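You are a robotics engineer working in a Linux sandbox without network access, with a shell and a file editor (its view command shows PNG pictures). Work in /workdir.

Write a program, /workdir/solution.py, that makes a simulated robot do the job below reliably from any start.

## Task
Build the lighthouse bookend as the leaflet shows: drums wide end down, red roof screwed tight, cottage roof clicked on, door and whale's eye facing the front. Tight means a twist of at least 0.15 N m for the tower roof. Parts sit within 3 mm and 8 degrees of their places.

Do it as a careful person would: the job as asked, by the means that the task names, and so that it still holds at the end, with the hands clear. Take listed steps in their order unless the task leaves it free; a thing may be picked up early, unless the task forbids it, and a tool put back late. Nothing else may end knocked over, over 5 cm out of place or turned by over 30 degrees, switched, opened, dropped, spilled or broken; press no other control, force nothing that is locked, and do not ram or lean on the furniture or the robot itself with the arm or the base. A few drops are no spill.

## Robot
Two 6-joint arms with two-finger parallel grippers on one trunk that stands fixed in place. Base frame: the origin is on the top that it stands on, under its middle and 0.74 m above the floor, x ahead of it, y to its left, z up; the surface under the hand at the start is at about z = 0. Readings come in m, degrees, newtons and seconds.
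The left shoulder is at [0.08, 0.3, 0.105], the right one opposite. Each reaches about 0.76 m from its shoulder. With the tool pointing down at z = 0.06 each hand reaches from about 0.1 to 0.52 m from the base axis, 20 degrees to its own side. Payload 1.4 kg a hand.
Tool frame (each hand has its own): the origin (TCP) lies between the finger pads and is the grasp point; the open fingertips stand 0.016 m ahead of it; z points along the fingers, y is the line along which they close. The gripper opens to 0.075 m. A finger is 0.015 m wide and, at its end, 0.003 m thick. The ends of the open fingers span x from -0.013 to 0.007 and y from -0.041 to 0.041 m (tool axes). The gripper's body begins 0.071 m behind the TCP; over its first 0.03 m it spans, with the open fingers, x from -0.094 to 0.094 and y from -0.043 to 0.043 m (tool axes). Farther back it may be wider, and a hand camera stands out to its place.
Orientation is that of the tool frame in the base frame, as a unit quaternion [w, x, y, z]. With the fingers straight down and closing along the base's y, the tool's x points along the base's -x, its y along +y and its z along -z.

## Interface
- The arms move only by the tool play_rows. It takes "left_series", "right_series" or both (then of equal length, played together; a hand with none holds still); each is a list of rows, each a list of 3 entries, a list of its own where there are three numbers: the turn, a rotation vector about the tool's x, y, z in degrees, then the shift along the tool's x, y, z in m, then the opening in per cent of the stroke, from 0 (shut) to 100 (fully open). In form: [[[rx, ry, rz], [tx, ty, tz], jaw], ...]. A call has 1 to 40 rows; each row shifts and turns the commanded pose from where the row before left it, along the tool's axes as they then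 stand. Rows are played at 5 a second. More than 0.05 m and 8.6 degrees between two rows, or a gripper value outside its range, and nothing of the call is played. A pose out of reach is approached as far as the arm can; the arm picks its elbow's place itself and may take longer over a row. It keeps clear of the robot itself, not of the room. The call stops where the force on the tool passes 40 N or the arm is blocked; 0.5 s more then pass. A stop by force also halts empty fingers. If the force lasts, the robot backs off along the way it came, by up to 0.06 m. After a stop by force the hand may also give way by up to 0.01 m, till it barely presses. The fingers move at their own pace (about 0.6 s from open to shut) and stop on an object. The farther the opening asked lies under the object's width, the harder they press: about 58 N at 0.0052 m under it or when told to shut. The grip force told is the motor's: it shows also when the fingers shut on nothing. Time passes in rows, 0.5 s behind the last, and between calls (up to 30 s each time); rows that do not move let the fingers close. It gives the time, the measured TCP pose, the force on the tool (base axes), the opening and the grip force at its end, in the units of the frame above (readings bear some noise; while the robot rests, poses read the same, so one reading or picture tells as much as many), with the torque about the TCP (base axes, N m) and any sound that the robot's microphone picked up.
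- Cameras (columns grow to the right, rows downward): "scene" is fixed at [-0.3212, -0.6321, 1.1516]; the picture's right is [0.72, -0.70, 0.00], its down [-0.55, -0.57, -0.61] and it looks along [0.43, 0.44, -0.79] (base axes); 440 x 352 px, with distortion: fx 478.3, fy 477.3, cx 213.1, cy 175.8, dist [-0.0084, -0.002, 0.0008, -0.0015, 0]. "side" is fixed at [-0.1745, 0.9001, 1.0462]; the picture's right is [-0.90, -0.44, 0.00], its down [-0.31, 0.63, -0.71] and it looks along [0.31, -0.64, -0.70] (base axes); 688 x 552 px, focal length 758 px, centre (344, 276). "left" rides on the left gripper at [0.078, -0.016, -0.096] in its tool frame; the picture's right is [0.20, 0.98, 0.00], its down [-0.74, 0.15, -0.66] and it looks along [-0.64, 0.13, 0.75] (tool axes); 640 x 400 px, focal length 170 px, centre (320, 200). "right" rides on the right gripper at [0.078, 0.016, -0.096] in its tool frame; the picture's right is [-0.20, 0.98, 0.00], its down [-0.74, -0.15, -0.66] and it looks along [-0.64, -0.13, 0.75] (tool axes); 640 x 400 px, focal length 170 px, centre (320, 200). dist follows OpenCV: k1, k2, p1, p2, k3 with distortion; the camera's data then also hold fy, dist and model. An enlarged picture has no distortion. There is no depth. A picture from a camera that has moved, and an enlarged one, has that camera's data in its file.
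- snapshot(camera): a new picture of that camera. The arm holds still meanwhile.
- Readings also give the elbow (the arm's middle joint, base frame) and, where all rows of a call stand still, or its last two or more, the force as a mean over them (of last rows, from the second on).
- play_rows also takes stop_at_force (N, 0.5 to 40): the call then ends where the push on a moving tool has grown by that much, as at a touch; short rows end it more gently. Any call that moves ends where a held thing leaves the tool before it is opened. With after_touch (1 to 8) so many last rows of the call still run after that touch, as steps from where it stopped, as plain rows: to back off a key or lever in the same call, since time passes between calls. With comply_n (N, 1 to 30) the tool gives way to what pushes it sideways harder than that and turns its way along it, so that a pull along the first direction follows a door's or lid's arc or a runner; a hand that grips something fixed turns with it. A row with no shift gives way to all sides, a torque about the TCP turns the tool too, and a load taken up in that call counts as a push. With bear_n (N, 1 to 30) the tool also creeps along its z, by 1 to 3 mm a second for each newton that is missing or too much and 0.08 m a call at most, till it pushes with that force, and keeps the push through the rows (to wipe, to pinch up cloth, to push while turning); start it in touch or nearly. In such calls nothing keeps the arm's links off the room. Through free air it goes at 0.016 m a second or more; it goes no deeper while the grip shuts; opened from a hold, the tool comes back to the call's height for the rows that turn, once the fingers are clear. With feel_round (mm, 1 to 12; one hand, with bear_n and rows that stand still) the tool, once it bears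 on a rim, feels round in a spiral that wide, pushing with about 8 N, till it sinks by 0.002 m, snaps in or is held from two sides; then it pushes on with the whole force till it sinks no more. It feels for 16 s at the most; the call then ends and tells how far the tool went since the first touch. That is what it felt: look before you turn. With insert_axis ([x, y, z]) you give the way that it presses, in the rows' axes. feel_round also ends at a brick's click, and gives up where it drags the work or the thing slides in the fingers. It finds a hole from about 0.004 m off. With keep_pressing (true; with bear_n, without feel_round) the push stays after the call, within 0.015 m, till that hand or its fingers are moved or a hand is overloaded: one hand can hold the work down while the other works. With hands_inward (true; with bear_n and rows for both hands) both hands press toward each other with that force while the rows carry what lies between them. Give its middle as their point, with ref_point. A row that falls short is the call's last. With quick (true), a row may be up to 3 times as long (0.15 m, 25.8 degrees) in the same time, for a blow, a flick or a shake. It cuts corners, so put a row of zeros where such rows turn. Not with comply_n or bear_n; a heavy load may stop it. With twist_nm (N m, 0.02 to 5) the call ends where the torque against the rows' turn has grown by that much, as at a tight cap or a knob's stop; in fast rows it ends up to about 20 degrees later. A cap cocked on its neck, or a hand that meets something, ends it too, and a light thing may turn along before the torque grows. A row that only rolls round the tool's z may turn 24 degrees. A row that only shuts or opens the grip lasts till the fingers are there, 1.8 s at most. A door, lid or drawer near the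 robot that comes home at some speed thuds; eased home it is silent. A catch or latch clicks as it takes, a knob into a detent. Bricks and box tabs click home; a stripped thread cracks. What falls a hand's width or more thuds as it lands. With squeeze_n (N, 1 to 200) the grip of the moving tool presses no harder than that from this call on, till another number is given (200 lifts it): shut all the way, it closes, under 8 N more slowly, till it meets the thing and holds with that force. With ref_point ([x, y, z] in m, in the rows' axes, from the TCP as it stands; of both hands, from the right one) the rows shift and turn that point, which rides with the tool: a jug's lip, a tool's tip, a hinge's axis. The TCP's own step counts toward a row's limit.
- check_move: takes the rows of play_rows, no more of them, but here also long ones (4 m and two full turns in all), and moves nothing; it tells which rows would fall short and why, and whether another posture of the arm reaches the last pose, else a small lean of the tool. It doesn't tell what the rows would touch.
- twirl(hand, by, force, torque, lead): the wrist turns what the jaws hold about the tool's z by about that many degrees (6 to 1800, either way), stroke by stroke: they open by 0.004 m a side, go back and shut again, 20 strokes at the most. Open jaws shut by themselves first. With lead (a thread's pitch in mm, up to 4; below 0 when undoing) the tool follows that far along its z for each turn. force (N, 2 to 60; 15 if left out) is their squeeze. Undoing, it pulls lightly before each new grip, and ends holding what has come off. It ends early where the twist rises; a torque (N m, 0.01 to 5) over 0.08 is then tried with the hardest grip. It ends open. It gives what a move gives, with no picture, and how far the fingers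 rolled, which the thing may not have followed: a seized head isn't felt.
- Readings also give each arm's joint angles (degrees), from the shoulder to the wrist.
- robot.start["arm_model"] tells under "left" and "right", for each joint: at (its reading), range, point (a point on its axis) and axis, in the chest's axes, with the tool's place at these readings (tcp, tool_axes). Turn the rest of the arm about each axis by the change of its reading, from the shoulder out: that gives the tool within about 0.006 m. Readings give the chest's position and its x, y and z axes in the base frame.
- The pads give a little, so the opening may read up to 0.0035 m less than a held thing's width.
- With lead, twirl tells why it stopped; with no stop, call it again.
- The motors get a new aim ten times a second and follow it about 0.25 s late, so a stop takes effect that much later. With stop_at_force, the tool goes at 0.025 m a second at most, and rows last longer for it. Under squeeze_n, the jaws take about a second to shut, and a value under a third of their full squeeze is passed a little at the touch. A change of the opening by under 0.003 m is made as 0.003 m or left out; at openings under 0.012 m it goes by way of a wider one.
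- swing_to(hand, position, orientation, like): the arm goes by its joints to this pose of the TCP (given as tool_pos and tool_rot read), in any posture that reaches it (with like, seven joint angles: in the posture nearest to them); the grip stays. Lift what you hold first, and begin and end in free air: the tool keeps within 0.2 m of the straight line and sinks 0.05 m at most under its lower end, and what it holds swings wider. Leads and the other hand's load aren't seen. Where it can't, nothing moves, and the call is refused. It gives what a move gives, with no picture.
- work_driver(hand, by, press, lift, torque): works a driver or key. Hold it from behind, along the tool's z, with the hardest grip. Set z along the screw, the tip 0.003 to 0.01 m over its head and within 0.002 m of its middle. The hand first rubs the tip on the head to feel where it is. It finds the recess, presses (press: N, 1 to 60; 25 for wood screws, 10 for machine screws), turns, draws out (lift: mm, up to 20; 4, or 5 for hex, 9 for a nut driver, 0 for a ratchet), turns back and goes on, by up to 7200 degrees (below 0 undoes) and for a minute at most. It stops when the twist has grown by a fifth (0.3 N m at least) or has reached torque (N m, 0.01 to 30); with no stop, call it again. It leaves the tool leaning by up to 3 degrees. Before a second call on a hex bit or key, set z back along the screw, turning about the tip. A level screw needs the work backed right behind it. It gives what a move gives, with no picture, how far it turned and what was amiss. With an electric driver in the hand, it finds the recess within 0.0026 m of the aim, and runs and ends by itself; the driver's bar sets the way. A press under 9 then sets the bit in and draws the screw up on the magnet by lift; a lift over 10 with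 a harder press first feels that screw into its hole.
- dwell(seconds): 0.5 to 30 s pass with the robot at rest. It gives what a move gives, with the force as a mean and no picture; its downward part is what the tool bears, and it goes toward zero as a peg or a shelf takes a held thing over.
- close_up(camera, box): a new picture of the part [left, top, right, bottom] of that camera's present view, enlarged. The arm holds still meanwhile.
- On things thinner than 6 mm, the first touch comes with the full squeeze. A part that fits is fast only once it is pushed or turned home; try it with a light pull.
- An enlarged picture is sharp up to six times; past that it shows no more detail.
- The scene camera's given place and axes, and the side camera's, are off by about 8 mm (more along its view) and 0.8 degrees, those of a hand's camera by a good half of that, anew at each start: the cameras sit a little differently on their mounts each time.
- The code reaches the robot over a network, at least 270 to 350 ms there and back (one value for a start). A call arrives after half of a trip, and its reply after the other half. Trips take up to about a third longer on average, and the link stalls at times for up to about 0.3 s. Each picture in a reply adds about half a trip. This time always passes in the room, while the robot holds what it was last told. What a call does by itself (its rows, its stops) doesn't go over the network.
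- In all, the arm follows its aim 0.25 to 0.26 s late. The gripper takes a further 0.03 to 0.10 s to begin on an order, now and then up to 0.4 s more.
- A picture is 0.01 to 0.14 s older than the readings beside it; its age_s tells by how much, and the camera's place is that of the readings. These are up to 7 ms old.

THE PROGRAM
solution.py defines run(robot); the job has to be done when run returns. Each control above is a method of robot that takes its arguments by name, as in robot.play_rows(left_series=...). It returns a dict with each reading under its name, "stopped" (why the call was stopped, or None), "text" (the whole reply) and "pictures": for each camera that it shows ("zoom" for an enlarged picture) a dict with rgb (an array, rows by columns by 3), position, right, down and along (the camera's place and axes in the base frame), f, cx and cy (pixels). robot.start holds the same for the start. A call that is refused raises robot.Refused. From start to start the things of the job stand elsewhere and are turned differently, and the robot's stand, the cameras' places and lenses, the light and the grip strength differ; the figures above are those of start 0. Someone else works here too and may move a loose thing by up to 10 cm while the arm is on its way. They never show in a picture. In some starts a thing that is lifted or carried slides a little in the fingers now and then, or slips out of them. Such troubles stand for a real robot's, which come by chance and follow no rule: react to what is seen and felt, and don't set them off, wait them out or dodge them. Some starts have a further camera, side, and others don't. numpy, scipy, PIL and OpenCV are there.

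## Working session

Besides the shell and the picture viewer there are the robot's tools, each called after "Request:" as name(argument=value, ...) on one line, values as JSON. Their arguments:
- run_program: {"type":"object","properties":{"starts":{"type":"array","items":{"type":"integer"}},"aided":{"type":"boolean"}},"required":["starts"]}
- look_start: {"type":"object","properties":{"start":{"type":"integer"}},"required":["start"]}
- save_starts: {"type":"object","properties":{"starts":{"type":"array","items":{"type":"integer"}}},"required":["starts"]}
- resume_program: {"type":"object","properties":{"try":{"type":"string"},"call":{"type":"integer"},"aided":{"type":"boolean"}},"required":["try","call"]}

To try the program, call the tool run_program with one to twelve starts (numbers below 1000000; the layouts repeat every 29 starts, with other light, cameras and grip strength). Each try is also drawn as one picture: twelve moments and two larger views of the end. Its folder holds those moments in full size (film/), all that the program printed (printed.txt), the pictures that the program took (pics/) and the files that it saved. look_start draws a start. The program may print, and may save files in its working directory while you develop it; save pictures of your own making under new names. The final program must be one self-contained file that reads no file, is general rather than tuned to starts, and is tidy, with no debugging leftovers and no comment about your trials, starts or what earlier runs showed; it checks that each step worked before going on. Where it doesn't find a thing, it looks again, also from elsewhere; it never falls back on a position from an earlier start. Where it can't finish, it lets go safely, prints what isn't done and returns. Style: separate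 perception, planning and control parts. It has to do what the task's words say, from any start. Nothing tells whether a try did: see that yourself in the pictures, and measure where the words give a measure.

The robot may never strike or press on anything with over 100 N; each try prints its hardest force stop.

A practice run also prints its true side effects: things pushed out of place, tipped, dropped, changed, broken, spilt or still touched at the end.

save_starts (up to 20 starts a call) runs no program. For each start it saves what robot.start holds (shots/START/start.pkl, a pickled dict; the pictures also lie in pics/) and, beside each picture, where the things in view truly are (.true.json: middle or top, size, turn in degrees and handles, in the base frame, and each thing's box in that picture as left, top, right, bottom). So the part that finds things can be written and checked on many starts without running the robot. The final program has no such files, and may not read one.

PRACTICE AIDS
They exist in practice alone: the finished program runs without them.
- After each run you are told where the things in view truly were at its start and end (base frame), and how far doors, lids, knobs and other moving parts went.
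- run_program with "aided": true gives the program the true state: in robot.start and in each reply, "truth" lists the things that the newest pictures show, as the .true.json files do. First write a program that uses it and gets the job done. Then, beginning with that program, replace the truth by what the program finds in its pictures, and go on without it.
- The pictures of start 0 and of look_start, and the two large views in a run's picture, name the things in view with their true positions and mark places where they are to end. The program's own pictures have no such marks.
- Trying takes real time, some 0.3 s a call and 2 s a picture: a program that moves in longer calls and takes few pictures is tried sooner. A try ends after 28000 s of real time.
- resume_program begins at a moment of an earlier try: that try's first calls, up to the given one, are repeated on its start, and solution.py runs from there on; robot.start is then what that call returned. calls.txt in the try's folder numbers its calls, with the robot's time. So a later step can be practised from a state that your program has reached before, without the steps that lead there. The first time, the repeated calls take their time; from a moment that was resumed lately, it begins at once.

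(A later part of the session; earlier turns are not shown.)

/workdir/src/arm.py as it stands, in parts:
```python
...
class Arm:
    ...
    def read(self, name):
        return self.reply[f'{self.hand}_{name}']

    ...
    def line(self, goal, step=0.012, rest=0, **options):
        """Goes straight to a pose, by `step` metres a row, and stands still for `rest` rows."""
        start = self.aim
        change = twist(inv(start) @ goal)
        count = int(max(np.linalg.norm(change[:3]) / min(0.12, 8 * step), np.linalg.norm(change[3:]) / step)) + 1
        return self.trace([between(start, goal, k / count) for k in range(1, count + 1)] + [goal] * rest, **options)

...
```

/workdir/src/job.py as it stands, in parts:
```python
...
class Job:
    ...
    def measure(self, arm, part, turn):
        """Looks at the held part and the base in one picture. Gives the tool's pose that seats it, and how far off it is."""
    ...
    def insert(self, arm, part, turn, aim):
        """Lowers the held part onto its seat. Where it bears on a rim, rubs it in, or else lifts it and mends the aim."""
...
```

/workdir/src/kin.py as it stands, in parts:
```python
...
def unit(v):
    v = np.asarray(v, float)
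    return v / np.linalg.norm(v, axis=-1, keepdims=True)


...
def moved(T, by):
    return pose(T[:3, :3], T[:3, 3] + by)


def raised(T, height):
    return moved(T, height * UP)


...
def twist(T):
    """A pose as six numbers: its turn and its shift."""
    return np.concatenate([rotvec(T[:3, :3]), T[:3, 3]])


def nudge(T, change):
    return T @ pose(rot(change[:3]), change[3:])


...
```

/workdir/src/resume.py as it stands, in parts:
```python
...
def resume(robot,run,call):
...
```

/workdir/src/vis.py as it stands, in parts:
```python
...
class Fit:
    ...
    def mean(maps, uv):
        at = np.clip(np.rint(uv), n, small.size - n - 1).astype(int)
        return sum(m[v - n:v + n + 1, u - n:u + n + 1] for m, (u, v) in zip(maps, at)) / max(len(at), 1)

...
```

```bash
cd /workdir && cat src/shapes.py src/calib.py src/kin.py src/log.py src/resume.py; cat lg sm st.py ed.py
```

```text
from solid import *

MM = 0.001
FRONT = np.array([0.0, -1.0, 0.0])

# The base's own frame: x along it with the upright at -x, the front at -y, the origin under its middle.
DECK, ROD_TOP = 0.024, 0.166
ROD, SLOT, PEGS = np.array([-0.022, 0.018]), np.array([0.040, -0.038]), np.array([0.066, 0.026])
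TRAY_FLOOR = 0.006


def base_shape(rod=True):
    arc = [(side * (30 + 30 * np.cos(a)), 100.4 + 30 * np.sin(a)) for side in (-1, 1) for a in np.linspace(0, np.pi / 2, 7)]
    return Shape([
        box((-0.0965, 0.112), (-0.06, 0.06), (0.0064, DECK), 'sea'),
        box((-0.1116, 0.1116), (-0.0596, 0.0596), (0.0018, 0.0064), 'plain'),
        slab(np.array(arc + [(-60, 6.4), (60, 6.4)]) * MM, 0, (-0.112, -0.0965), 'wood'),
        *[lathe([(0.004, DECK), (0.004, ROD_TOP - 0.003), (0.002, ROD_TOP - 0.0005)], 'plain', ROD, 20)] * rod,
        box(SLOT[0] + [-0.0122, 0.0122], SLOT[1] + [-0.0062, 0.0062], (DECK, DECK + 5e-5), 'plain', decal=UP),
        *[lathe([(0.003, DECK), (0.003, DECK + 0.0113)], 'wood', PEGS + [dx, 0], 20) for dx in (-0.012, 0.012)]])


def ring_shape(material, foot, top, height, bevel=0.0006):
    profile = [(foot - bevel, 0), (foot, bevel), (top, height - bevel), (top - bevel, height)]
    return Shape([lathe(profile, material, sides=40),
                  lathe([(0.0043, height), (0.0043, height + 5e-5)], 'plain', sides=20, decal=UP)])


def tower_roof_shape():
    return Shape([lathe([(0.0165, 0), (0.0166, 0.0104)], 'red', sides=40),
                  lathe([(0.0166, 0.0104), (0.0021, 0.0255)], 'red', sides=40),
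                  lathe([(0.0033, 0.0255), (0.0033, 0.0275), (0.002, 0.0307), (0.0005, 0.0316)], 'plain', sides=16)])


def cottage_shape():
    wall = (-0.01605, -0.016)
    return Shape([box((-0.022, 0.022), (-0.016, 0.016), (0, 0.0258), 'white'),
                  lathe([(0.003, 0.0258), (0.003, 0.0323)], 'wood', sides=20),
                  box((-0.005, 0.005), wall, (0.0004, 0.0188), 'green', decal=FRONT),
                  *[box((side * 0.009, side * 0.0171), wall, (0.0107, 0.0198), 'navy', decal=FRONT) for side in (-1, 1)]])


def cottage_roof_shape():
    return Shape([box((-0.025, 0.025), (-0.0191, 0.0191), (0, 0.0085), 'teal'),
                  slab([(-0.0191, 0.0085), (0.0191, 0.0085), (0, 0.0218)], 0, (-0.025, 0.025), 'teal')])


def whale_shape():
    """Origin under the middle of the tenon, tail towards +x, painted side towards -y."""
    body = [(-27.4, 12), (-28.1, 16.9), (-27.4, 22.8), (-24.8, 28.1), (-19.2, 33.1), (-12.8, 35.9), (-5.9, 36.5), (1, 35.8),
            (6.9, 32.9), (11.1, 29.5), (15.6, 22.3), (16.5, 12)]
    stem = [(12.6, 12), (19.8, 12), (26.9, 30.4), (21.6, 30.4), (15.6, 22.3)]
    fluke = [(21.6, 30.4), (26.9, 30.4), (32.9, 37.8), (15.7, 37.8)]
    belly = [(-27.4, 12), (-27.4, 14.5), (-20, 16.6), (-10, 17.2), (0, 15.8), (8.4, 12)]
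    eye = [(-16.3 + 2.45 * np.cos(a), 25.9 + 2.45 * np.sin(a)) for a in np.arange(14) * np.pi / 7]
    pieces = [np.array(piece) * MM for piece in (body, stem, fluke)]
    return Shape([*[slab(piece, 1, (-0.00605, 0.00605), 'wood') for piece in pieces],
                  *[slab(piece, 1, (-0.00609, -0.00605), 'navy', edges=False) for piece in pieces],
                  slab(np.array(belly) * MM, 1, (-0.00613, -0.00605), 'plain', edges=False),
                  slab(np.array(eye) * MM, 1, (-0.00613, -0.00605), 'plain', decal=FRONT),
                  box((-0.012, 0.012), (-0.006, 0.006), (0, 0.012), 'wood', edges=False)])


@lru_cache(maxsize=None)
def finger_shape(gap_mm):
    """Both fingers in the tool frame. A section is z, x from, x to, the inner face's offset and the thickness."""
    sections = np.array([(16, -0.4, 5.7, 0.4, 2.4), (14.8, -5.8, 6.4, 0, 3.0), (-11.7, -29.1, 6.4, 0.8, 6.7),
                         (-50, -73.4, 6.2, 4.7, 18.8), (-64, -90, 6.2, 5.5, 20)])
    solids = []
    for side in (-1, 1):
        corners = [[(x, side * (gap_mm / 2 + inner + t), z) for x in (x0, x1) for t in (0, thick)]
                   for z, x0, x1, inner, thick in sections]
        solids += [Solid(np.vstack(corners[a:b]) * MM, 'black', edges=a < 3) for a, b in ((0, 3), (2, 4), (3, 5))]
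    return Shape(solids)


class Part:
    """A piece of the kit. Its frame has z up and its origin under its middle.

    seat: its origin on the finished base; turns: how many ways round it fits (0 for any);
    widths: across and along it, where it may be pinched; tips: the height of the fingertips on it.
    """

    def __init__(self, name, shape, colours, seat, turns, widths, tips):
        self.name, self.shape, self.colours = name, shape, [MAT[c] for c in colours]
        self.seat, self.turns, self.widths, self.tips = pose(None, seat), turns, widths, tips
        self.height = shape.points[:, 2].max()
        self.radius = np.hypot(*shape.points[:, :2].T).max()
        self.middle = np.array([0, 0, self.height / 2])

    def width(self, heading):
        """The width between the fingers of a hand with this heading, or 0 where it can't be pinched so."""
        quarters = heading / (np.pi / 2)
        if not self.turns:
            return self.widths[0]
        return self.widths[round(quarters) % 2] if abs(quarters - round(quarters)) < 0.1 else 0.0

    def symmetry(self, steps):
        """The turns that leave it as it is, in so many steps to the circle."""
        return range(0, steps, steps // self.turns if self.turns else 1)


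def tower_parts():
    parts, level = [], DECK
    for name, colour, foot, top, height, bevel in [
            ('rock disc', 'grey', 28, 27, 14, 0.9), ('large red drum', 'red', 25, 22.75, 24, 0.6),
            ('large white drum', 'white', 22.75, 20.5, 24, 0.6), ('small red drum', 'red', 20.5, 18.75, 20, 0.6),
            ('small white drum', 'white', 18.75, 17, 20, 0.6), ('gallery disc', 'black', 23, 23, 11, 0.6),
            ('lantern drum', 'yellow', 13, 13, 20, 0.6)]:
        shape = ring_shape(colour, foot * MM, top * MM, height * MM, bevel * MM)
        parts.append(Part(name, shape, [colour], [*ROD, level], 0, [(foot + top) * MM], max(2.5, height / 2 - 4) * MM))
        level += height * MM
    return parts, Part('tower roof', tower_roof_shape(), ['red'], [*ROD, level], 0, [0.033], 0.002)


BASE = Part('base', base_shape(), ['sea'], [0, 0, 0], 1, None, None)
WHALE = Part('whale', whale_shape(), ['wood', 'navy'], [*SLOT, DECK - 0.012], 1, [0.012, 0.0], 0.018)
WHALE_IN_STAND = Shape([*WHALE.shape.solids, box((-0.03, 0.03), (-0.018, 0.018), (-0.002, 0.012), 'wood')])
COTTAGE = Part('cottage', cottage_shape(), ['white'], [*PEGS, DECK], 1, [0.032, 0.044], 0.009)
COTTAGE_ROOF = Part('cottage roof', cottage_roof_shape(), ['teal'], [*PEGS, DECK + 0.026], 2, [0.038, 0.050], 0.002)
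RINGS, TOWER_ROOF = tower_parts()
PARTS = [WHALE, COTTAGE, COTTAGE_ROOF, *RINGS, TOWER_ROOF]


@lru_cache(maxsize=None)
def built_shape(seated, rod=True):
    """The base with these parts on it."""
    return Shape(base_shape(rod).solids + [solid.shifted(part.seat[:3, 3]) for part in seated for solid in part.shape.solids])
from vis import *


class Calibration:
    """A Kalman filter over each arm's errors (joint offsets, a shift, the camera's mount) and the place of the base.

    The readings are true to a few millimetres in the middle of the work space, so most of the shift follows from the offsets.
    """

    OWN = {'left': slice(0, 15), 'right': slice(15, 30)}
    MIDDLE = ik('left', pose(tool_rot(0, 0), [0.34, 0.3, 0.06]))
    SLACK = spread(*[0.0055] * 3, *[0.002] * 3)

    def __init__(self):
        arm = [0.02, 0.02, 0.025, 0.05, 0.035, 0.04] + [0.0035] * 3 + [0.006] * 3 + [0.005] * 3
        self.state, self.covariance = np.zeros(33), spread(*arm, *arm, 1.0, 1.0, 1.0)

    def errors(self, hand, state=None):
        offsets, shift, mount = np.split((self.state if state is None else state)[self.OWN[hand]], [6, 9])
        return offsets, shift + (fk(hand, self.MIDDLE) - fk(hand, self.MIDDLE + offsets))[:3, 3], mount

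    def posture(self, hand, reading, state=None):
        """The true posture in which the tool's pose reads so."""
        offsets, shift, _ = self.errors(hand, state)
        return ik(hand, moved(reading, shift)) + offsets

    def readings(self, hand, postures):
        """What the tool's pose reads in these true postures."""
        offsets, shift, _ = self.errors(hand)
        return [moved(fk(hand, q - offsets), -shift) for q in postures]

    def mount(self, hand, state=None):
        return nudge(camera_mount(hand), self.errors(hand, state)[2])

    def camera(self, hand, reading, state=None):
        return fk(hand, self.posture(hand, reading, state)) @ self.mount(hand, state)

    def base(self, state=None):
        x, y, yaw = (self.state if state is None else state)[30:]
        return upright(x, y, 0.0, yaw)

    def put_base(self, T):
        """Forgets the base's place, and takes it to be roughly this."""
        self.state[30:] = T[0, 3], T[1, 3], yaw_of(T)
        self.covariance[30:], self.covariance[:, 30:] = 0.0, 0.0
        self.covariance[30:, 30:] = spread(0.1, 0.1, 0.8)

    def slope(self, predict, state):
        here = inv(predict(state))
        return np.array([twist(here @ predict(state + 1e-5 * e)) / 1e-5 for e in np.eye(len(state))]).T

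    def doubt(self, hand, reading):
        """Covariance of the camera's pose, in its own axes."""
        H = self.slope(lambda state: self.camera(hand, reading, state), self.state)
        return H @ self.covariance @ H.T + self.SLACK

    def absorb(self, predict, fit, slack):
        """Takes in one fitted pose, unless it is at odds with the rest. Tells whether it did."""
        carry = adjoint(inv(fit.T))
        noise = np.linalg.inv(fit.information / 4 + np.eye(6)) + carry @ slack @ carry.T
        state = self.state
        for _ in range(3):
            H = self.slope(predict, state)
            surprise = twist(inv(predict(state)) @ fit.T) + H @ (state - self.state)
            weight = np.linalg.inv(H @ self.covariance @ H.T + noise)
            gain = self.covariance @ H.T @ weight
            state = self.state + gain @ surprise
        if surprise @ weight @ surprise > 45:
            return False
        self.state, self.covariance = state, self.covariance - gain @ H @ self.covariance
        self.covariance = (self.covariance + self.covariance.T) / 2
        return True

    def see_base(self, hand, reading, fit):
        return self.absorb(lambda state: inv(self.camera(hand, reading, state)) @ self.base(state), fit, self.SLACK)

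    def see_fingers(self, hand, fit):
        return self.absorb(lambda state: inv(self.mount(hand, state)), fit, spread(*[0.002] * 3, *[0.0007] * 3))
import numpy as np
from scipy.spatial.transform import Rotation

UP = np.array([0.0, 0.0, 1.0])


def unit(v):
    v = np.asarray(v, float)
    return v / np.linalg.norm(v, axis=-1, keepdims=True)


def rot(vector):
    return Rotation.from_rotvec(vector).as_matrix()


def rotvec(R):
    return Rotation.from_matrix(R).as_rotvec()


def rot_x(angle):
    c, s = np.cos(angle), np.sin(angle)
    return np.array([[1.0, 0, 0], [0, c, -s], [0, s, c]])


def rot_y(angle):
    c, s = np.cos(angle), np.sin(angle)
    return np.array([[c, 0, s], [0, 1.0, 0], [-s, 0, c]])


def rot_z(angle):
    c, s = np.cos(angle), np.sin(angle)
    return np.array([[c, -s, 0], [s, c, 0], [0, 0, 1.0]])


def pose(R=None, p=(0, 0, 0)):
    T = np.eye(4)
    if R is not None:
        T[:3, :3] = R
    T[:3, 3] = p
    return T


def upright(x, y, z, yaw):
    return pose(rot_z(yaw), [x, y, z])


def yaw_of(T):
    return float(np.arctan2(T[1, 0], T[0, 0]))


def moved(T, by):
    return pose(T[:3, :3], T[:3, 3] + by)


def raised(T, height):
    return moved(T, height * UP)


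def inv(T):
    return pose(T[:3, :3].T, -T[:3, :3].T @ T[:3, 3])


def apply(T, points):
    return np.asarray(points) @ T[:3, :3].T + T[:3, 3]


def twist(T):
    """A pose as six numbers: its turn and its shift."""
    return np.concatenate([rotvec(T[:3, :3]), T[:3, 3]])


def nudge(T, change):
    return T @ pose(rot(change[:3]), change[3:])


def pose_gap(A, B):
    """How far two poses are apart, a radian counting as 0.1 m."""
    return float(np.linalg.norm(twist(inv(A) @ B) * [0.1, 0.1, 0.1, 1, 1, 1]))


def adjoint(T):
    """Carries a small motion (turn, shift) from the frame T into the frame that T is given in."""
    R, p = T[:3, :3], T[:3, 3]
    return np.block([[R, np.zeros((3, 3))], [np.cross(p, R.T).T, R]])


# A posture is six angles: turntable, shoulder, elbow, wrist pitch, wrist yaw and roll.
HANDS = ('left', 'right')
ROOT = {'left': np.array([0.06, 0.3, 0.105]), 'right': np.array([0.06, -0.3, 0.105])}
SHOULDER, UPPER_ARM, FOREARM, WRIST, TOOL = np.array([[0.02, 0, 0], [0, 0, 0.264], [0.245, 0, 0.06], [0.074, 0, 0],
                                                      [0.1663, 0, -0.044]])
TOOL_AXES = rot_y(np.pi / 2)
STRAIGHT = -np.arctan2(FOREARM[0], FOREARM[2])
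LOWEST = np.array([*np.radians([-148, -88]), STRAIGHT, *np.radians([-88, -88, -118])])
HIGHEST = np.radians([148, 118, 85, 88, 88, 118])


def tool_rot(heading, lean):
    """Fingers down, leaning by `lean` towards `heading`, the camera on the far side from it."""
    return rot_z(heading) @ rot_y(np.pi - lean)


def chain(hand, q):
    """The places of the shoulder, the elbow and the two wrist joints, and the tool's pose."""
    R, places = np.eye(3), [ROOT[hand]]
    for turn, angle, link in zip((rot_z, rot_y, rot_y, rot_y), q, (SHOULDER, UPPER_ARM, FOREARM, WRIST)):
        R = R @ turn(angle)
        places.append(places[-1] + R @ link)
    R = R @ rot_z(q[4]) @ rot_x(q[5])
    return places[1:], pose(R @ TOOL_AXES, places[-1] + R @ TOOL)


def fk(hand, q):
    return chain(hand, q)[1]


def ik(hand, T):
    """The posture for a pose of the tool. Out of reach, its elbow is bent back beyond straight."""
    R = T[:3, :3] @ TOOL_AXES.T
    x, y, z = T[:3, 3] - R @ TOOL - ROOT[hand]
    azimuth = np.arctan2(y, x)
    M = rot_z(-azimuth) @ R
    pitch = np.arctan2(-M[2, 0], M[0, 0])
    out, up = np.hypot(x, y) - SHOULDER[0] - WRIST[0] * np.cos(pitch), z + WRIST[0] * np.sin(pitch)
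    upper, fore = UPPER_ARM[2], np.hypot(FOREARM[0], FOREARM[2])
    cosine = (out ** 2 + up ** 2 - upper ** 2 - fore ** 2) / (2 * upper * fore)
    bend = np.arccos(max(cosine, -1)) if cosine <= 1 else -np.arccosh(cosine)
    shoulder = np.arctan2(out, up) - np.arctan2(fore * np.sin(bend), upper + fore * np.cos(bend))
    return np.array([azimuth, shoulder, bend + STRAIGHT, pitch - shoulder - bend - STRAIGHT,
                     np.arcsin(np.clip(M[1, 0], -1, 1)), np.arctan2(-M[1, 2], M[1, 1])])


def margin(q):
    """How far a posture is from the nearest joint limit."""
    return float(np.minimum(q - LOWEST, HIGHEST - q).min())


def camera_mount(hand):
    side = 1 if hand == 'left' else -1
    axes = [[0.2028 * side, -0.7385, -0.643], [0.9792, 0.153 * side, 0.1331 * side], [0, -0.6566, 0.7542]]
    return pose(Rotation.from_matrix(axes).as_matrix(), [0.078, -0.016 * side, -0.0957])
import numpy as np, cv2, time, pickle
np.set_printoptions(precision=2,suppress=True,linewidth=220)
class L: last=0; robot=None; n=0; t=0.0; truth={}; calls=0; text=''; pics=0
def log(*a):
    with open('log.txt','a') as f: print('%4d %6.1f'%(L.calls,L.t),*[('%.2f'%x if isinstance(x,float) else x) for x in a],file=f)
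def mm(T):
    from kin import twist
    d=twist(T); return '[%s deg | %s mm]'%(' '.join('%.1f'%v for v in np.degrees(d[:3])),' '.join('%.1f'%v for v in d[3:]*1e3))
def keep(name,pic,things,others=()):
    from dev import draw
    L.n+=1; cv2.imwrite('d%03d_%s.jpg'%(L.n,name.replace(' ','_')),draw(pic,things,1,others)[...,::-1],[1,88])
class Spy:
    def __init__(s,robot): s.r=robot; s.start=robot.start; s.Refused=robot.Refused; L.truth={x['name']:x for x in robot.start.get('truth',[])}
    def __getattr__(s,n):
        def f(**k):
            r=getattr(s.r,n)(**k); L.calls+=1; L.pics+=n in('snapshot','close_up'); L.t=r.get('t',L.t); L.text=r.get('text','')
            for x in r.get('truth',[]) or []: L.truth[x['name']]=x
            if r.get('heard'): log('  HEARD',r['heard'])
            return r
        return f

def record(view,gap):
    sc=view.scene
    with open('views.pkl','ab') as f: pickle.dump(dict(pic=L.pics-1,call=L.calls,hand=view.hand,gap=gap,cal=(sc.calibration.state,sc.calibration.covariance),tints=sc.tints,poses={p.name:T for p,T in sc.poses.items()},held={h:(p.name,T) for h,(p,T) in sc.held.items()},seated=[p.name for p in sc.seated],calibrated=sc.calibrated,truth=L.truth,**({'votes':sc.ground.votes.astype('f4')} if not sc.held and L.calls-L.last>25 and not setattr(L,'last',L.calls) else {})),f)
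def tru(name):
    t=L.truth.get({'base':'bookend base','whale':'toy whale','cottage':'toy cottage'}.get(name,name))
    return '' if not t else 'true %s %s'%(t['centre'],t.get('yaw'))

def extra(r):
    return {k:v for k,v in r.items() if not k.startswith(('left_','right_','chest')) and k not in('t','text','pictures','truth') and v is not None and 'joints allow' not in k and 'stop' not in k}
from job import *
import dev
def resume(robot,run,call):
    r=[r for r in dev.records(run) if r['call']>call][0]; job=Job(robot); sc=job.scene; BY=dev.BY
    dev.set_cal(sc,r['cal']); sc.tints=dict(r['tints']); sc.poses={BY[n]:T for n,T in r['poses'].items()}
    sc.held={h:(BY[n],T) for h,(n,T) in r['held'].items()}; sc.seated=[BY[n] for n in r['seated']]; sc.calibrated=set(r['calibrated']); sc.set_base(sc.poses[BASE])
    V=[x['votes'] for x in dev.records(run) if 'votes' in x and x['call']<=call+30]
    if V: sc.ground.votes=V[-1].astype(float)
    for h,a in job.arms.items():
        a.trust=0
        if h in sc.held: a.jaw=0.0
    return job
#!/bin/bash
# lg RUN [from to]
f=/workdir/runs/$1/log.txt
awk -v a=${2:-0} -v b=${3:-99999} '$1>=a && $1<=b' $f | sed -e 's/true [^t]*true/T/' -e 's/{"[a-z]* joints allow[^]]*]/{/' -e 's/  */ /g' | cut -c1-${W:-200}
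#!/bin/bash
# sm RUN : short summary of every start of a run
for d in /workdir/runs/$1*; do f=$d/log.txt; echo "== $(basename $d) picks $(grep -c PICK $f) aims $(grep -c ' aim ' $f) strokes $(grep -c stroke $f) end $(tail -1 $f | cut -c1-11)"; grep -E "SETBACK|LOST|HUNT|base put anew \[|still pushing|   stop|HEARD [^s]" $f | grep -v "stop.*torque" | cut -c1-${W:-130} | head -${N:-8}; done
"""st.py RUN.. : per insertion attempt: miss before and after the descent"""
import sys,glob,re
for run in sys.argv[1:]:
  for d in sorted(glob.glob(f'/workdir/runs/{run}*')):
    out=[]; part=None; prev=None
    for l in open(d+'/log.txt'):
        m=re.search(r'near (.+?) \d',l)
        if m: name=m.group(1)
        m=re.search(r'aim \S+ \[(.*) deg \| (\S+) (\S+) (\S+) mm\] entry (\d+)',l)
        if m:
            x,y,z,e=map(float,m.groups()[1:])
            if name!=part: part=name; out.append('\n   %-16s'%name)
            if prev is not None and prev>3 and z-e<2.5: out.append('%s(%.1f,%.1f)'%('ok' if z-e<-2 else 'X',x,y))
            prev=z-e
    print(d.split('/')[-1],*[o for o in out])
def sub(f,a,b,n=1):
    f='/workdir/src/'+f if '/' not in f else f
    s=open(f).read(); assert a in s,(f,a[:60]); open(f,'w').write(s.replace(a,b) if n==0 else s.replace(a,b,n))
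def cut(f,a,b,new=''):
    """replace from the start of a up to the start of b"""
    f='/workdir/src/'+f if '/' not in f else f
    s=open(f).read(); i=s.index(a); j=s.index(b,i+1) if b else len(s); open(f,'w').write(s[:i]+new+s[j:])
```

```bash
cd /workdir && python st.py 031 029 028 027 026 025 024 2>&1 | cut -c1-200 | head -220
```

```text
031_start14 
   whale            ok(-0.1,0.1) 
   cottage          ok(0.3,-0.7) 
   cottage roof     ok(-0.2,-0.0) 
   rock disc        ok(-0.3,0.2) 
   large red drum   ok(0.3,-0.3) 
   large white drum ok(0.4,0.4) 
   small red drum   ok(0.1,0.1) 
   small white drum ok(0.1,-0.4) ok(0.3,-0.4) ok(0.4,-0.0) 
   gallery disc     ok(-0.3,-0.2) 
   lantern drum     ok(0.4,-0.2) 
   tower roof       ok(1.3,-0.2)
031_start18 
   whale            X(-3.4,-0.5) X(-3.2,-1.1) X(-1.7,-2.7) X(-6.9,0.2) X(-5.7,-0.8) X(-3.5,-2.3) X(-6.7,-1.9) X(-4.2,-2.0) X(-4.1,-2.3)
031_start22 
   whale            ok(-0.1,0.2) 
   cottage          X(-0.5,2.3) X(-0.7,2.1) X(0.8,2.5) X(1.2,0.7) ok(-0.4,0.4) 
   cottage roof     X(0.5,0.4) 
   rock disc        ok(0.0,-0.6) 
   large red drum   ok(-0.1,0.2) ok(0.0,0.5) 
   large white drum ok(-0.3,-0.5) 
   small red drum   ok(0.2,-0.3) 
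   small white drum 
   gallery disc     ok(0.7,0.1) 
   lantern drum     ok(0.3,0.1) 
   tower roof       ok(0.3,-0.2)
031_start3 
   whale            ok(-0.5,0.1) 
   cottage          ok(-0.3,0.2) 
   cottage roof     X(-1.5,1.0) X(-0.4,-1.0) X(-1.7,2.5) X(-1.4,-0.1) ok(0.4,0.3) 
   rock disc        ok(0.2,-0.0) 
   large red drum   ok(0.1,0.6) 
   large white drum ok(0.3,0.8) 
   small red drum   ok(-0.1,-0.1) 
   small white drum ok(0.2,-0.2) 
   gallery disc     ok(0.0,0.5) 
   lantern drum     ok(0.1,0.1) 
   tower roof       ok(0.2,1.0)
031_start5 
   whale            X(1.3,-0.6) X(1.5,0.5) X(-0.2,2.8) X(1.9,-0.7) ok(-0.3,-0.0) 
   cottage          ok(0.6,0.5) 
   cottage roof     X(-0.9,0.2) 
   rock disc        X(-2.3,1.7)
031_start7 
   whale            X(-2.7,0.9) X(-2.5,0.7) ok(0.5,-0.2) X(-0.3,-0.4) 
   cottage          ok(-1.0,1.3) X(1.6,-1.4) ok(-1.0,0.1) X(1.2,1.0) ok(0.0,0.2) 
   cottage roof     ok(-0.0,-0.7) 
   rock disc        ok(0.7,-0.1) 
   large red drum   ok(0.8,-1.2) 
   large white drum ok(0.9,-1.7) 
   small red drum   ok(0.4,-0.2) 
   small white drum X(0.8,-0.7) 
   gallery disc     ok(-0.6,-0.2) 
   lantern drum     X(1.2,0.5) 
   tower roof       X(0.7,0.6) X(0.4,0.9) X(-0.2,0.6)
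029_start0 
   whale            X(-1.6,-2.6) ok(-0.1,0.1) 
   cottage          ok(-0.3,0.3) 
   cottage roof     X(0.8,-1.4) ok(1.4,0.4) X(-0.3,-2.0) ok(1.0,-0.7) 
   rock disc        ok(-0.1,0.6) 
   large red drum   ok(0.2,-0.2) 
   large white drum ok(0.4,0.2) 
   small red drum   ok(-0.1,0.3) 
   small white drum X(-1.6,-3.9) ok(0.1,0.4) 
   gallery disc     ok(-0.9,-0.3) 
   lantern drum     ok(-0.6,0.1) ok(-0.9,-0.4) ok(-0.7,-0.1) 
   tower roof       X(0.1,-0.7) ok(-0.3,-0.2)
029_start10 
   whale            ok(-0.1,-0.3) 
   cottage          ok(0.0,0.2) 
   cottage roof     ok(-0.5,-0.3) 
   rock disc        ok(0.5,0.2) 
   large red drum   ok(0.4,-0.2) 
   large white drum ok(0.5,0.2) 
   small red drum   ok(0.4,0.1) 
   small white drum ok(0.5,-0.3) 
   gallery disc     ok(0.5,-0.7) 
   lantern drum     ok(-0.3,-0.4) 
   tower roof       ok(-0.0,-1.2)
029_start17 
   whale            X(1.5,-1.9) X(0.9,-1.8) X(3.2,0.0) ok(0.7,-0.1) 
   cottage          ok(0.3,-0.1) 
   cottage roof     X(2.1,-2.2) X(0.0,-1.6) X(2.5,-2.0) X(0.5,-1.5) X(-0.9,-1.3) ok(-0.0,-0.5) 
   rock disc        ok(-0.4,-0.0) 
   large red drum   ok(0.3,-0.3) 
   large white drum ok(0.3,0.2) 
   small red drum   ok(-0.2,-0.2) 
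   small white drum ok(0.0,0.6) 
   gallery disc     ok(0.3,0.3) 
   lantern drum     ok(0.0,0.1) 
   tower roof       ok(0.2,0.1)
029_start2 
   whale            ok(0.1,0.2) 
   cottage          ok(-0.2,-0.2) 
   cottage roof     ok(1.1,0.3) 
   rock disc        ok(-0.2,0.2) 
   large red drum   X(-2.0,2.4) X(-1.2,2.0) X(-2.8,2.1) ok(0.4,0.5) 
   large white drum X(-2.3,2.2) X(-1.5,1.1) X(-3.2,0.2) ok(0.4,-0.2) 
   small red drum   ok(0.5,-0.3) 
   small white drum ok(-0.1,0.1) 
   gallery disc     ok(0.7,-0.2) 
   lantern drum     ok(-1.0,0.1) 
   tower roof       ok(-0.7,0.0)
029_start26 
   whale            ok(0.3,0.3) 
   cottage          X(1.7,-1.9) 
   cottage roof     ok(0.0,-0.3) 
   rock disc        ok(-0.3,0.4) 
   large red drum   ok(-0.4,0.1) 
   large white drum ok(0.2,0.6) 
   small red drum   ok(-0.3,0.7) 
   small white drum ok(0.3,0.5) 
   gallery disc     ok(0.5,0.1) 
   lantern drum     ok(0.1,0.5) 
   tower roof       ok(-0.2,1.0)
029_start3 
   whale            X(0.9,2.1) X(-1.1,1.8) X(0.5,2.9) X(-1.1,3.6) ok(-0.6,0.1) 
   cottage          ok(-0.1,0.4) 
   cottage roof     X(-2.0,1.7) ok(-0.1,1.4)
Traceback (most recent call last):
  File "/workdir/st.py", line 6, in <module>
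    for l in open(d+'/log.txt'):
             ~~~~^^^^^^^^^^^^^^
FileNotFoundError: [Errno 2] No such file or directory: '/workdir/runs/028_start0/log.txt'
```

```bash
cd /workdir && W=170 ./lg 031_start18 | grep -v near | head -150
```

```text
 9 15.9 base put anew False
 9 15.9 survey left True 0.97 [-0.01 0.1 -0.34 -1.63 0.63 0.31] [-8.58 -1.99 1.35]
 28 32.9 survey left True 0.89 [ 0.1 0.04 -0.54 -1.68 1.16 -0.88] [-9.88 -3.33 1.28]
 40 42.6 survey left True 0.97 [ 0.19 -0.13 -0.66 -1.3 1. -1.47] [-8.77 -3.01 1.55]
 51 51.8 survey left True 0.95 [ 0.21 0.11 -0.54 -1.61 0.66 -1.28] [-9. -2.29 3.5 ]
 54 57.7 survey left True 0.82 [ 0.01 -0.07 -0.58 -1.32 0.51 -1.51] [-7.7 -0.39 3.84]
 60 65.9 survey right True 0.99 [ 0.46 -0.11 0.16 1.28 -1.82 -2.42] [ 5.89 4.71 -1.59]
 65 73.4 survey right True None [ 0.46 -0.11 0.16 1.28 -1.82 -2.42] [ 5.89 4.71 -1.59]
 69 79.3 survey right True 0.95 [ 0.47 -0.28 0.07 1.33 -1.5 -2.19] [ 5.61 3.91 -2.24]
 73 84.7 survey right True 0.86 [ 0.38 -0.34 0.01 1.71 -1.11 -2.26] [ 6.69 3.57 -2.81]
 76 91.6 survey right True None [ 0.38 -0.34 0.01 1.71 -1.11 -2.26] [ 6.69 3.57 -2.81]
 77 94.9 found [0.68 0.77 0.71 0.62 0.54 0.57 0.66 0.56 0.51 0.53 0.67] 0
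 77 94.9 PICK whale right 0 12 2.67
 81 103.6 look whale 0.89 True [-0.0 -2.2 -0.1 deg | -13.2 -8.0 6.3 mm] true [0.176, -0.057, 0.027] -108.0
 85 106.8 look whale 0.97 True [-0.5 0.4 0.2 deg | 0.6 -1.7 1.0 mm] true [0.176, -0.057, 0.027] -108.0
 88 112.1 at part 0.46 [0.0 -0.3 0.1 deg | -0.3 -0.4 -0.1 mm] [ 0.3 -0.6 0.6]
 89 114.1 gripped 11.40 25.80 [0.3 0.0 -0.0 deg | 0.2 -0.3 1.4 mm]
 99 129.1 set down [-0.4 0.0 -0.4 deg | -1.2 -0.7 2.1 mm]
 103 133.1 look whale 0.91 True [-0.1 -0.3 0.2 deg | 1.1 0.1 0.2 mm] true [0.344, -0.082, 0.025] 165.0
 103 133.1 PICK whale left 20 12 1.25
 109 145.7 look whale 0.82 True [1.0 -0.2 -0.0 deg | -1.1 4.4 6.0 mm] true [0.344, -0.082, 0.025] 165.0
 113 149.2 look whale 0.86 True [0.9 0.0 -0.1 deg | -0.0 1.1 0.0 mm] true [0.344, -0.082, 0.025] 165.0
 116 154.5 at part 1.05 [0.3 -0.1 -0.1 deg | -0.8 0.3 -0.6 mm] [ 1.5 -0.7 1.3]
 117 156.5 gripped 11.40 26.10 [0.2 -0.1 -0.0 deg | 0.9 0.6 2.5 mm]
 120 158.8 PUT inf
 127 170.6 set down [-0.1 0.6 0.3 deg | -0.6 -2.3 10.9 mm]
 131 174.2 look whale 0.88 True [1.0 0.6 -0.2 deg | -3.4 0.1 -2.3 mm] true [0.275, -0.061, 0.025] 121.0
 131 174.2 PICK whale left 20 12 1.23
 135 177.8 look whale 0.88 True [0.6 0.6 -0.1 deg | 0.7 0.2 0.3 mm] true [0.275, -0.061, 0.025] 121.0
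 139 181.0 look whale 0.90 True [1.0 0.6 0.1 deg | -1.0 0.2 -0.8 mm] true [0.275, -0.061, 0.025] 121.0
 143 187.6 at part 0.61 [0.1 -0.2 0.1 deg | 0.3 0.1 -0.5 mm] [0.5 0.1 0.6]
 144 189.8 gripped 11.40 25.80 [0.1 -0.5 0.1 deg | 0.8 -0.3 0.7 mm]
 147 192.1 PUT 2.31
 155 201.9 aim 0.93 [0.6 0.4 -0.1 deg | -0.6 0.1 36.2 mm] entry 12 T [0.311, 0.305, 0.066] -169.0
 158 205.4 aim 0.90 [0.0 0.2 0.0 deg | -2.5 -1.2 20.6 mm] entry 12 T [0.313, 0.307, 0.051] -169.0
 161 212.7 aim 0.92 [0.1 0.8 0.1 deg | -3.4 -0.5 12.8 mm] entry 12 T [0.314, 0.306, 0.043] -169.0
 164 219.5 aim 0.91 [0.5 1.0 0.0 deg | -4.2 -0.6 12.8 mm] entry 12 T [0.314, 0.306, 0.043] -169.0
 167 226.3 aim 0.94 [0.1 1.5 0.2 deg | -4.9 -0.5 12.8 mm] entry 12 T [0.315, 0.306, 0.043] -169.0
 172 232.2 aim 0.92 [-0.3 0.0 -0.2 deg | -2.0 -1.1 15.7 mm] entry 12 T [0.312, 0.306, 0.046] -169.0
 175 239.4 aim 0.92 [-0.1 0.7 0.1 deg | -3.2 -1.1 12.6 mm] entry 12 T [0.313, 0.307, 0.043] -169.0
 178 246.3 aim 0.93 [0.3 0.9 -0.0 deg | -4.0 -1.0 12.7 mm] entry 12 T [0.314, 0.307, 0.043] -169.0
 181 253.2 aim 0.93 [0.4 1.4 -0.0 deg | -4.8 -0.9 12.6 mm] entry 12 T [0.315, 0.307, 0.043] -169.0
 186 258.7 aim 0.92 [0.2 0.2 -0.1 deg | -0.8 -1.6 17.2 mm] entry 12 T [0.311, 0.307, 0.047] -169.0
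 189 265.9 aim 0.92 [-0.1 0.4 0.4 deg | -1.7 -2.7 12.9 mm] entry 12 T [0.312, 0.308, 0.043] -168.0
 192 272.8 aim 0.93 [-0.5 0.6 0.3 deg | -2.4 -2.5 12.8 mm] entry 12 T [0.312, 0.308, 0.043] -169.0
 195 279.7 aim 0.91 [-0.4 0.6 0.3 deg | -3.0 -2.3 13.0 mm] entry 12 T [0.313, 0.308, 0.043] -169.0
 197 283.8 SETBACK the whale does not go onto its seat
 198 285.6 PUT inf
 205 297.6 set down [0.1 0.6 0.3 deg | -0.2 1.3 9.6 mm]
 209 301.2 look whale 0.89 True [1.0 0.8 0.0 deg | -3.0 -1.5 -2.2 mm] true [0.277, -0.067, 0.025] 121.0
 209 301.2 PICK whale left 35 12 3.14
 213 307.3 look whale 0.86 True [1.1 0.3 0.1 deg | -1.1 0.0 -0.0 mm] true [0.277, -0.067, 0.025] 121.0
 218 310.5 look whale 0.61 True [1.3 0.8 0.1 deg | -0.7 -0.5 -0.0 mm] true [0.277, -0.067, 0.025] 121.0
 222 318.9 at part 1.19 [0.1 -0.2 -0.0 deg | 1.0 -0.6 -0.1 mm] [-0.8 0.6 1. ]
 223 320.7 gripped 11.40 25.60 [0.2 -0.0 0.1 deg | 2.1 -0.1 1.0 mm]
 226 323.0 PUT 3.91
 234 332.8 aim 0.96 [0.3 -0.2 0.1 deg | 0.2 -2.6 35.2 mm] entry 12 T [0.311, 0.308, 0.065] -169.0
 237 336.3 aim 0.93 [-0.1 0.2 0.0 deg | -2.4 -2.0 19.8 mm] entry 12 T [0.313, 0.307, 0.05] -169.0
 240 343.5 aim 0.95 [0.2 1.4 -0.1 deg | -6.9 0.2 12.7 mm] entry 12 T [0.317, 0.306, 0.043] -169.0
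 243 350.4 aim 0.92 [0.7 2.3 0.0 deg | -9.8 0.0 12.8 mm] entry 12 T [0.32, 0.307, 0.043] -169.0
 246 357.3 aim 0.93 [0.1 2.4 0.1 deg | -10.0 -0.1 12.7 mm] entry 12 T [0.32, 0.307, 0.043] -169.0
 251 363.2 aim 0.93 [-0.5 -0.2 0.0 deg | -0.9 -2.1 15.7 mm] entry 12 T [0.311, 0.307, 0.046] -169.0
 254 370.4 aim 0.93 [0.3 1.5 0.1 deg | -5.7 -0.8 12.6 mm] entry 12 T [0.316, 0.307, 0.043] -169.0
 257 377.3 aim 0.93 [0.6 1.9 0.3 deg | -7.9 -0.5 12.7 mm] entry 12 T [0.318, 0.307, 0.043] -169.0
 260 384.2 aim 0.95 [0.5 2.3 0.2 deg | -8.9 -0.6 12.6 mm] entry 12 T [0.319, 0.307, 0.043] -169.0
 265 389.6 aim 0.93 [0.1 0.0 0.2 deg | -1.2 -2.1 16.7 mm] entry 12 T [0.311, 0.307, 0.047] -169.0
 268 396.8 aim 0.94 [0.5 1.1 0.5 deg | -3.5 -2.3 13.1 mm] entry 12 T [0.314, 0.308, 0.043] -169.0
 271 403.7 aim 0.93 [-0.0 1.3 0.7 deg | -7.3 -1.8 13.0 mm] entry 12 T [0.317, 0.308, 0.043] -168.0
 274 410.7 aim 0.93 [0.3 2.0 0.7 deg | -8.7 -1.7 13.2 mm] entry 12 T [0.318, 0.308, 0.043] -168.0
 276 414.9 SETBACK the whale does not go onto its seat
 277 416.8 PUT 6.92
 285 423.9 aim 0.96 [0.4 -0.3 -0.1 deg | -1.1 -0.7 38.3 mm] entry 12 T [0.312, 0.306, 0.069] -169.0
 288 427.4 aim 0.93 [0.1 0.2 0.1 deg | -4.1 -1.8 21.0 mm] entry 12 T [0.314, 0.308, 0.051] -169.0
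 291 434.7 aim 0.94 [0.1 1.2 0.3 deg | -6.7 -1.9 13.0 mm] entry 12 T [0.317, 0.308, 0.043] -169.0
 294 441.7 aim 0.92 [-0.1 2.1 0.3 deg | -8.2 -1.7 13.1 mm] entry 12 T [0.318, 0.308, 0.043] -169.0
 297 448.6 aim 0.93 [0.3 2.3 0.3 deg | -9.3 -0.7 12.6 mm] entry 12 T [0.319, 0.307, 0.043] -169.0
 302 454.1 aim 0.95 [-0.2 -0.2 0.3 deg | -1.1 -2.5 17.1 mm] entry 12 T [0.311, 0.308, 0.047] -169.0
 305 461.4 aim 0.94 [0.2 1.1 0.3 deg | -4.2 -2.0 13.0 mm] entry 12 T [0.314, 0.308, 0.043] -169.0
 308 468.4 aim 0.95 [-0.1 1.5 0.3 deg | -6.9 -1.8 13.0 mm] entry 12 T [0.317, 0.308, 0.043] -169.0
 311 475.3 aim 0.93 [0.2 2.0 0.3 deg | -8.0 -1.6 13.2 mm] entry 12 T [0.318, 0.308, 0.043] -169.0
 316 480.8 aim 0.93 [-0.2 -0.0 0.3 deg | -1.3 -3.1 16.9 mm] entry 12 T [0.311, 0.308, 0.047] -169.0
 319 488.2 aim 0.94 [0.1 1.0 0.2 deg | -4.1 -2.3 13.0 mm] entry 12 T [0.314, 0.308, 0.043] -169.0
 322 495.1 aim 0.93 [0.2 1.2 0.4 deg | -6.3 -1.9 13.1 mm] entry 12 T [0.317, 0.308, 0.043] -169.0
 325 502.0 aim 0.93 [0.2 1.5 0.4 deg | -8.0 -1.9 13.1 mm] entry 12 T [0.318, 0.308, 0.043] -169.0
 327 506.2 SETBACK the whale does not go onto its seat
 335 518.6 set down [0.2 1.4 0.4 deg | -4.0 -4.0 6.1 mm]
 339 522.1 look whale 0.86 True [-1.0 0.8 0.3 deg | -4.2 -1.7 -1.3 mm] true [0.185, 0.532, 0.025] -119.0
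 339 522.1 PICK whale left 0 12 5.55
 343 529.8 look whale 0.85 True [-0.8 0.1 -0.0 deg | 2.6 0.7 -0.6 mm] true [0.185, 0.532, 0.025] -119.0
 347 533.0 look whale 0.81 True [-1.2 0.6 -0.2 deg | -0.7 -0.5 -1.0 mm] true [0.185, 0.532, 0.025] -119.0
 351 540.3 at part 0.62 [0.1 -0.3 -0.2 deg | -0.1 0.5 -0.3 mm] [-1.6 1. 1.2]
 352 542.4 gripped 11.40 25.70 [0.3 -0.3 -0.2 deg | -0.1 0.3 1.1 mm]
 355 544.7 PUT inf
 366 562.8 set down [-0.2 0.5 0.3 deg | -0.3 0.3 5.5 mm]
 370 566.3 look whale 0.81 True [0.6 -0.3 0.0 deg | -1.5 -0.8 -3.3 mm] true [0.38, 0.151, 0.019] 151.0
 370 566.3 PICK whale left 0 12 5.56
 378 578.9 look whale 0.87 True [0.5 -0.4 0.0 deg | -0.2 0.3 -0.1 mm] true [0.38, 0.151, 0.019] 151.0
 382 582.1 look whale 0.86 True [0.6 -0.0 -0.1 deg | -0.5 0.4 -0.5 mm] true [0.38, 0.151, 0.019] 151.0
 385 587.5 at part 1.29 [-0.2 -0.5 -0.1 deg | -0.3 0.6 -1.1 mm] [ 0.1 -0.2 1.6]
 386 589.3 gripped 11.40 25.90 [-0.1 -0.2 -0.4 deg | 0.7 0.5 1.3 mm]
 389 591.6 PUT inf
 400 607.7 set down [-0.2 0.3 0.1 deg | -0.7 -0.7 5.9 mm]
 404 611.1 look whale 0.83 True [0.4 -0.3 0.1 deg | -1.4 -0.9 -3.6 mm] true [0.381, 0.152, 0.019] 151.0
 404 611.1 PICK whale left 0 12 5.57
 412 623.7 look whale 0.84 True [0.5 -0.4 0.1 deg | -0.0 0.1 0.1 mm] true [0.381, 0.152, 0.019] 151.0
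 416 627.4 look whale 0.85 True [0.5 -0.1 -0.0 deg | -0.5 -0.1 -0.4 mm] true [0.381, 0.152, 0.019] 151.0
 419 633.4 at part 1.12 [-0.2 -0.3 -0.0 deg | 0.4 1.1 0.2 mm] [ 0.6 -1.2 0.6]
 420 635.3 gripped 11.40 26.40 [-0.1 -0.1 -0.1 deg | 1.1 0.6 1.9 mm]
 423 637.6 PUT inf
 434 653.8 set down [-0.1 0.4 0.0 deg | 0.2 -0.8 6.0 mm]
 438 657.3 look whale 0.84 True [0.5 -0.2 0.0 deg | -1.5 -1.1 -3.5 mm] true [0.38, 0.152, 0.019] 150.0
```

```bash
cd /workdir && cat > solution.py <<'EOF'
import sys; sys.path.insert(0,'/workdir/src')
from job import *
from resume import resume
def run(robot):
    robot=Spy(robot); job=resume(robot,'031_start18',155); arm=job.arms['left']; part=WHALE; sc=job.scene
    def st(tag):
        qc=ik('left',arm.command); qr=ik('left',arm.reading)
        log(tag,'read-cmd mm',(arm.reading-arm.command)[:3,3]*1e3,'dq',np.degrees(qr-qc),'F',np.array(arm.read('ft_force')))
    def dwell(s):
        arm.reply=robot.dwell(seconds=s)
    # find the true command: a stop-free trick is not available, so estimate by circling
    start=arm.aim; log('q',np.degrees(arm.joints))
    st('start')
    for k in range(3): dwell(2); st('dwell')
    acc=[]
    for k in range(6):
        d=unit(np.random.RandomState(k//2).randn(3))*(1 if k%2 else -1)*0.008
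        arm.line(moved(start,d),0.004); arm.line(start,0.002,rest=2); st('from %s'%np.round(d*1e3)); acc.append(twist(inv(arm.command)@arm.reading))
    arm.command=nudge(arm.command,np.mean(acc,0)); st('recentred'); arm.trust=8
    aim,miss=job.measure(arm,part,0.0)
    arm.line(raised(aim,0.04),0.004,rest=2); st('top')
    for h in np.arange(0.038,0.0155,-0.002):
        arm.line(raised(aim,h),0.003); st('down %.0f'%(h*1e3))
    for k in range(4): dwell(2); st('dwell')
    for h in np.arange(0.018,0.031,0.002):
        arm.line(raised(aim,h),0.003); st('up %.0f'%(h*1e3))
    for k in range(3): dwell(2); st('dwell')
    for x in [1,2,3,4,5,6,5,4,3,2,1,0,-1,-2]:
        arm.line(moved(raised(aim,0.03),[x*1e-3,0,0]),0.003); st('x %d'%x)
    for x in [1,2,3,4,5,6,5,4,3,2,1,0,-1,-2]:
        arm.line(moved(raised(aim,0.03),[0,x*1e-3,0]),0.003); st('y %d'%x)
    off=moved(aim,[0,0.005,0])
    for h in np.arange(0.018,0.0035,-0.002):
        arm.line(raised(off,h),0.003); st('contact %.0f'%(h*1e3))
    for k in range(4): dwell(2); st('dwell')
    arm.line(raised(off,0.03),0.003); st('up')
EOF
```

```text
(no output)
```

Request:
resume_program(try="031_start18", call=155, aided=true)

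```text
start 18: the program ran to its end; ended at 331 s after 85 calls; force stops 0; side effects: bookend whale is still touched; picture: runs/032_start18/film.png
truly, at the start (base frame, m): bookend base middle [0.359, 0.275, 0.083], turned -169.0 degrees; rock disc middle [0.393, 0.715, 0.007], turned -43.0 degrees; large red drum middle [0.291, 0.625, 0.018], turned 81.0 degrees; large white drum middle [0.276, 0.522, 0.018], turned -87.0 degrees; small red drum middle [0.281, 0.437, 0.016], turned -87.0 degrees; small white drum middle [0.182, 0.603, 0.016], turned -87.0 degrees; gallery disc middle [0.481, 0.54, 0.006], turned 8.0 degrees; lantern drum middle [0.368, 0.484, 0.016], turned -87.0 degrees; toy cottage middle [0.229, 0.068, 0.023], turned -80.0 degrees; toy whale middle [0.176, -0.057, 0.027], turned -108.0 degrees; tower roof middle [0.364, 0.57, 0.022], turned -87.0 degrees; cottage roof middle [0.328, 0.016, 0.017], turned 165.0 degrees; tower tray middle [0.276, 0.522, 0.006], turned -87.0 degrees; island tray middle [0.27, -0.026, 0.01], turned -108.0 degrees
truly, at the end (base frame, m): bookend base middle [0.359, 0.275, 0.083], turned -169.0 degrees; rock disc middle [0.393, 0.715, 0.007], turned -43.0 degrees; large red drum middle [0.291, 0.625, 0.018], turned 81.0 degrees; large white drum middle [0.276, 0.522, 0.018], turned -87.0 degrees; small red drum middle [0.281, 0.437, 0.016], turned -87.0 degrees; small white drum middle [0.182, 0.603, 0.016], turned -87.0 degrees; gallery disc middle [0.481, 0.54, 0.006], turned 8.0 degrees; lantern drum middle [0.368, 0.484, 0.016], turned -87.0 degrees; toy cottage middle [0.228, 0.068, 0.023], turned -80.0 degrees; toy whale middle [0.314, 0.312, 0.056], turned -169.0 degrees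; tower roof middle [0.364, 0.57, 0.022], turned -87.0 degrees; cottage roof middle [0.327, 0.016, 0.017], turned 165.0 degrees; tower tray middle [0.276, 0.522, 0.006], turned -87.0 degrees; lighthouse bookend leaflet middle [0.632, 0.218, 0.133], turned -90.0 degrees; island tray middle [0.27, -0.026, 0.01], turned -108.0 degrees
```

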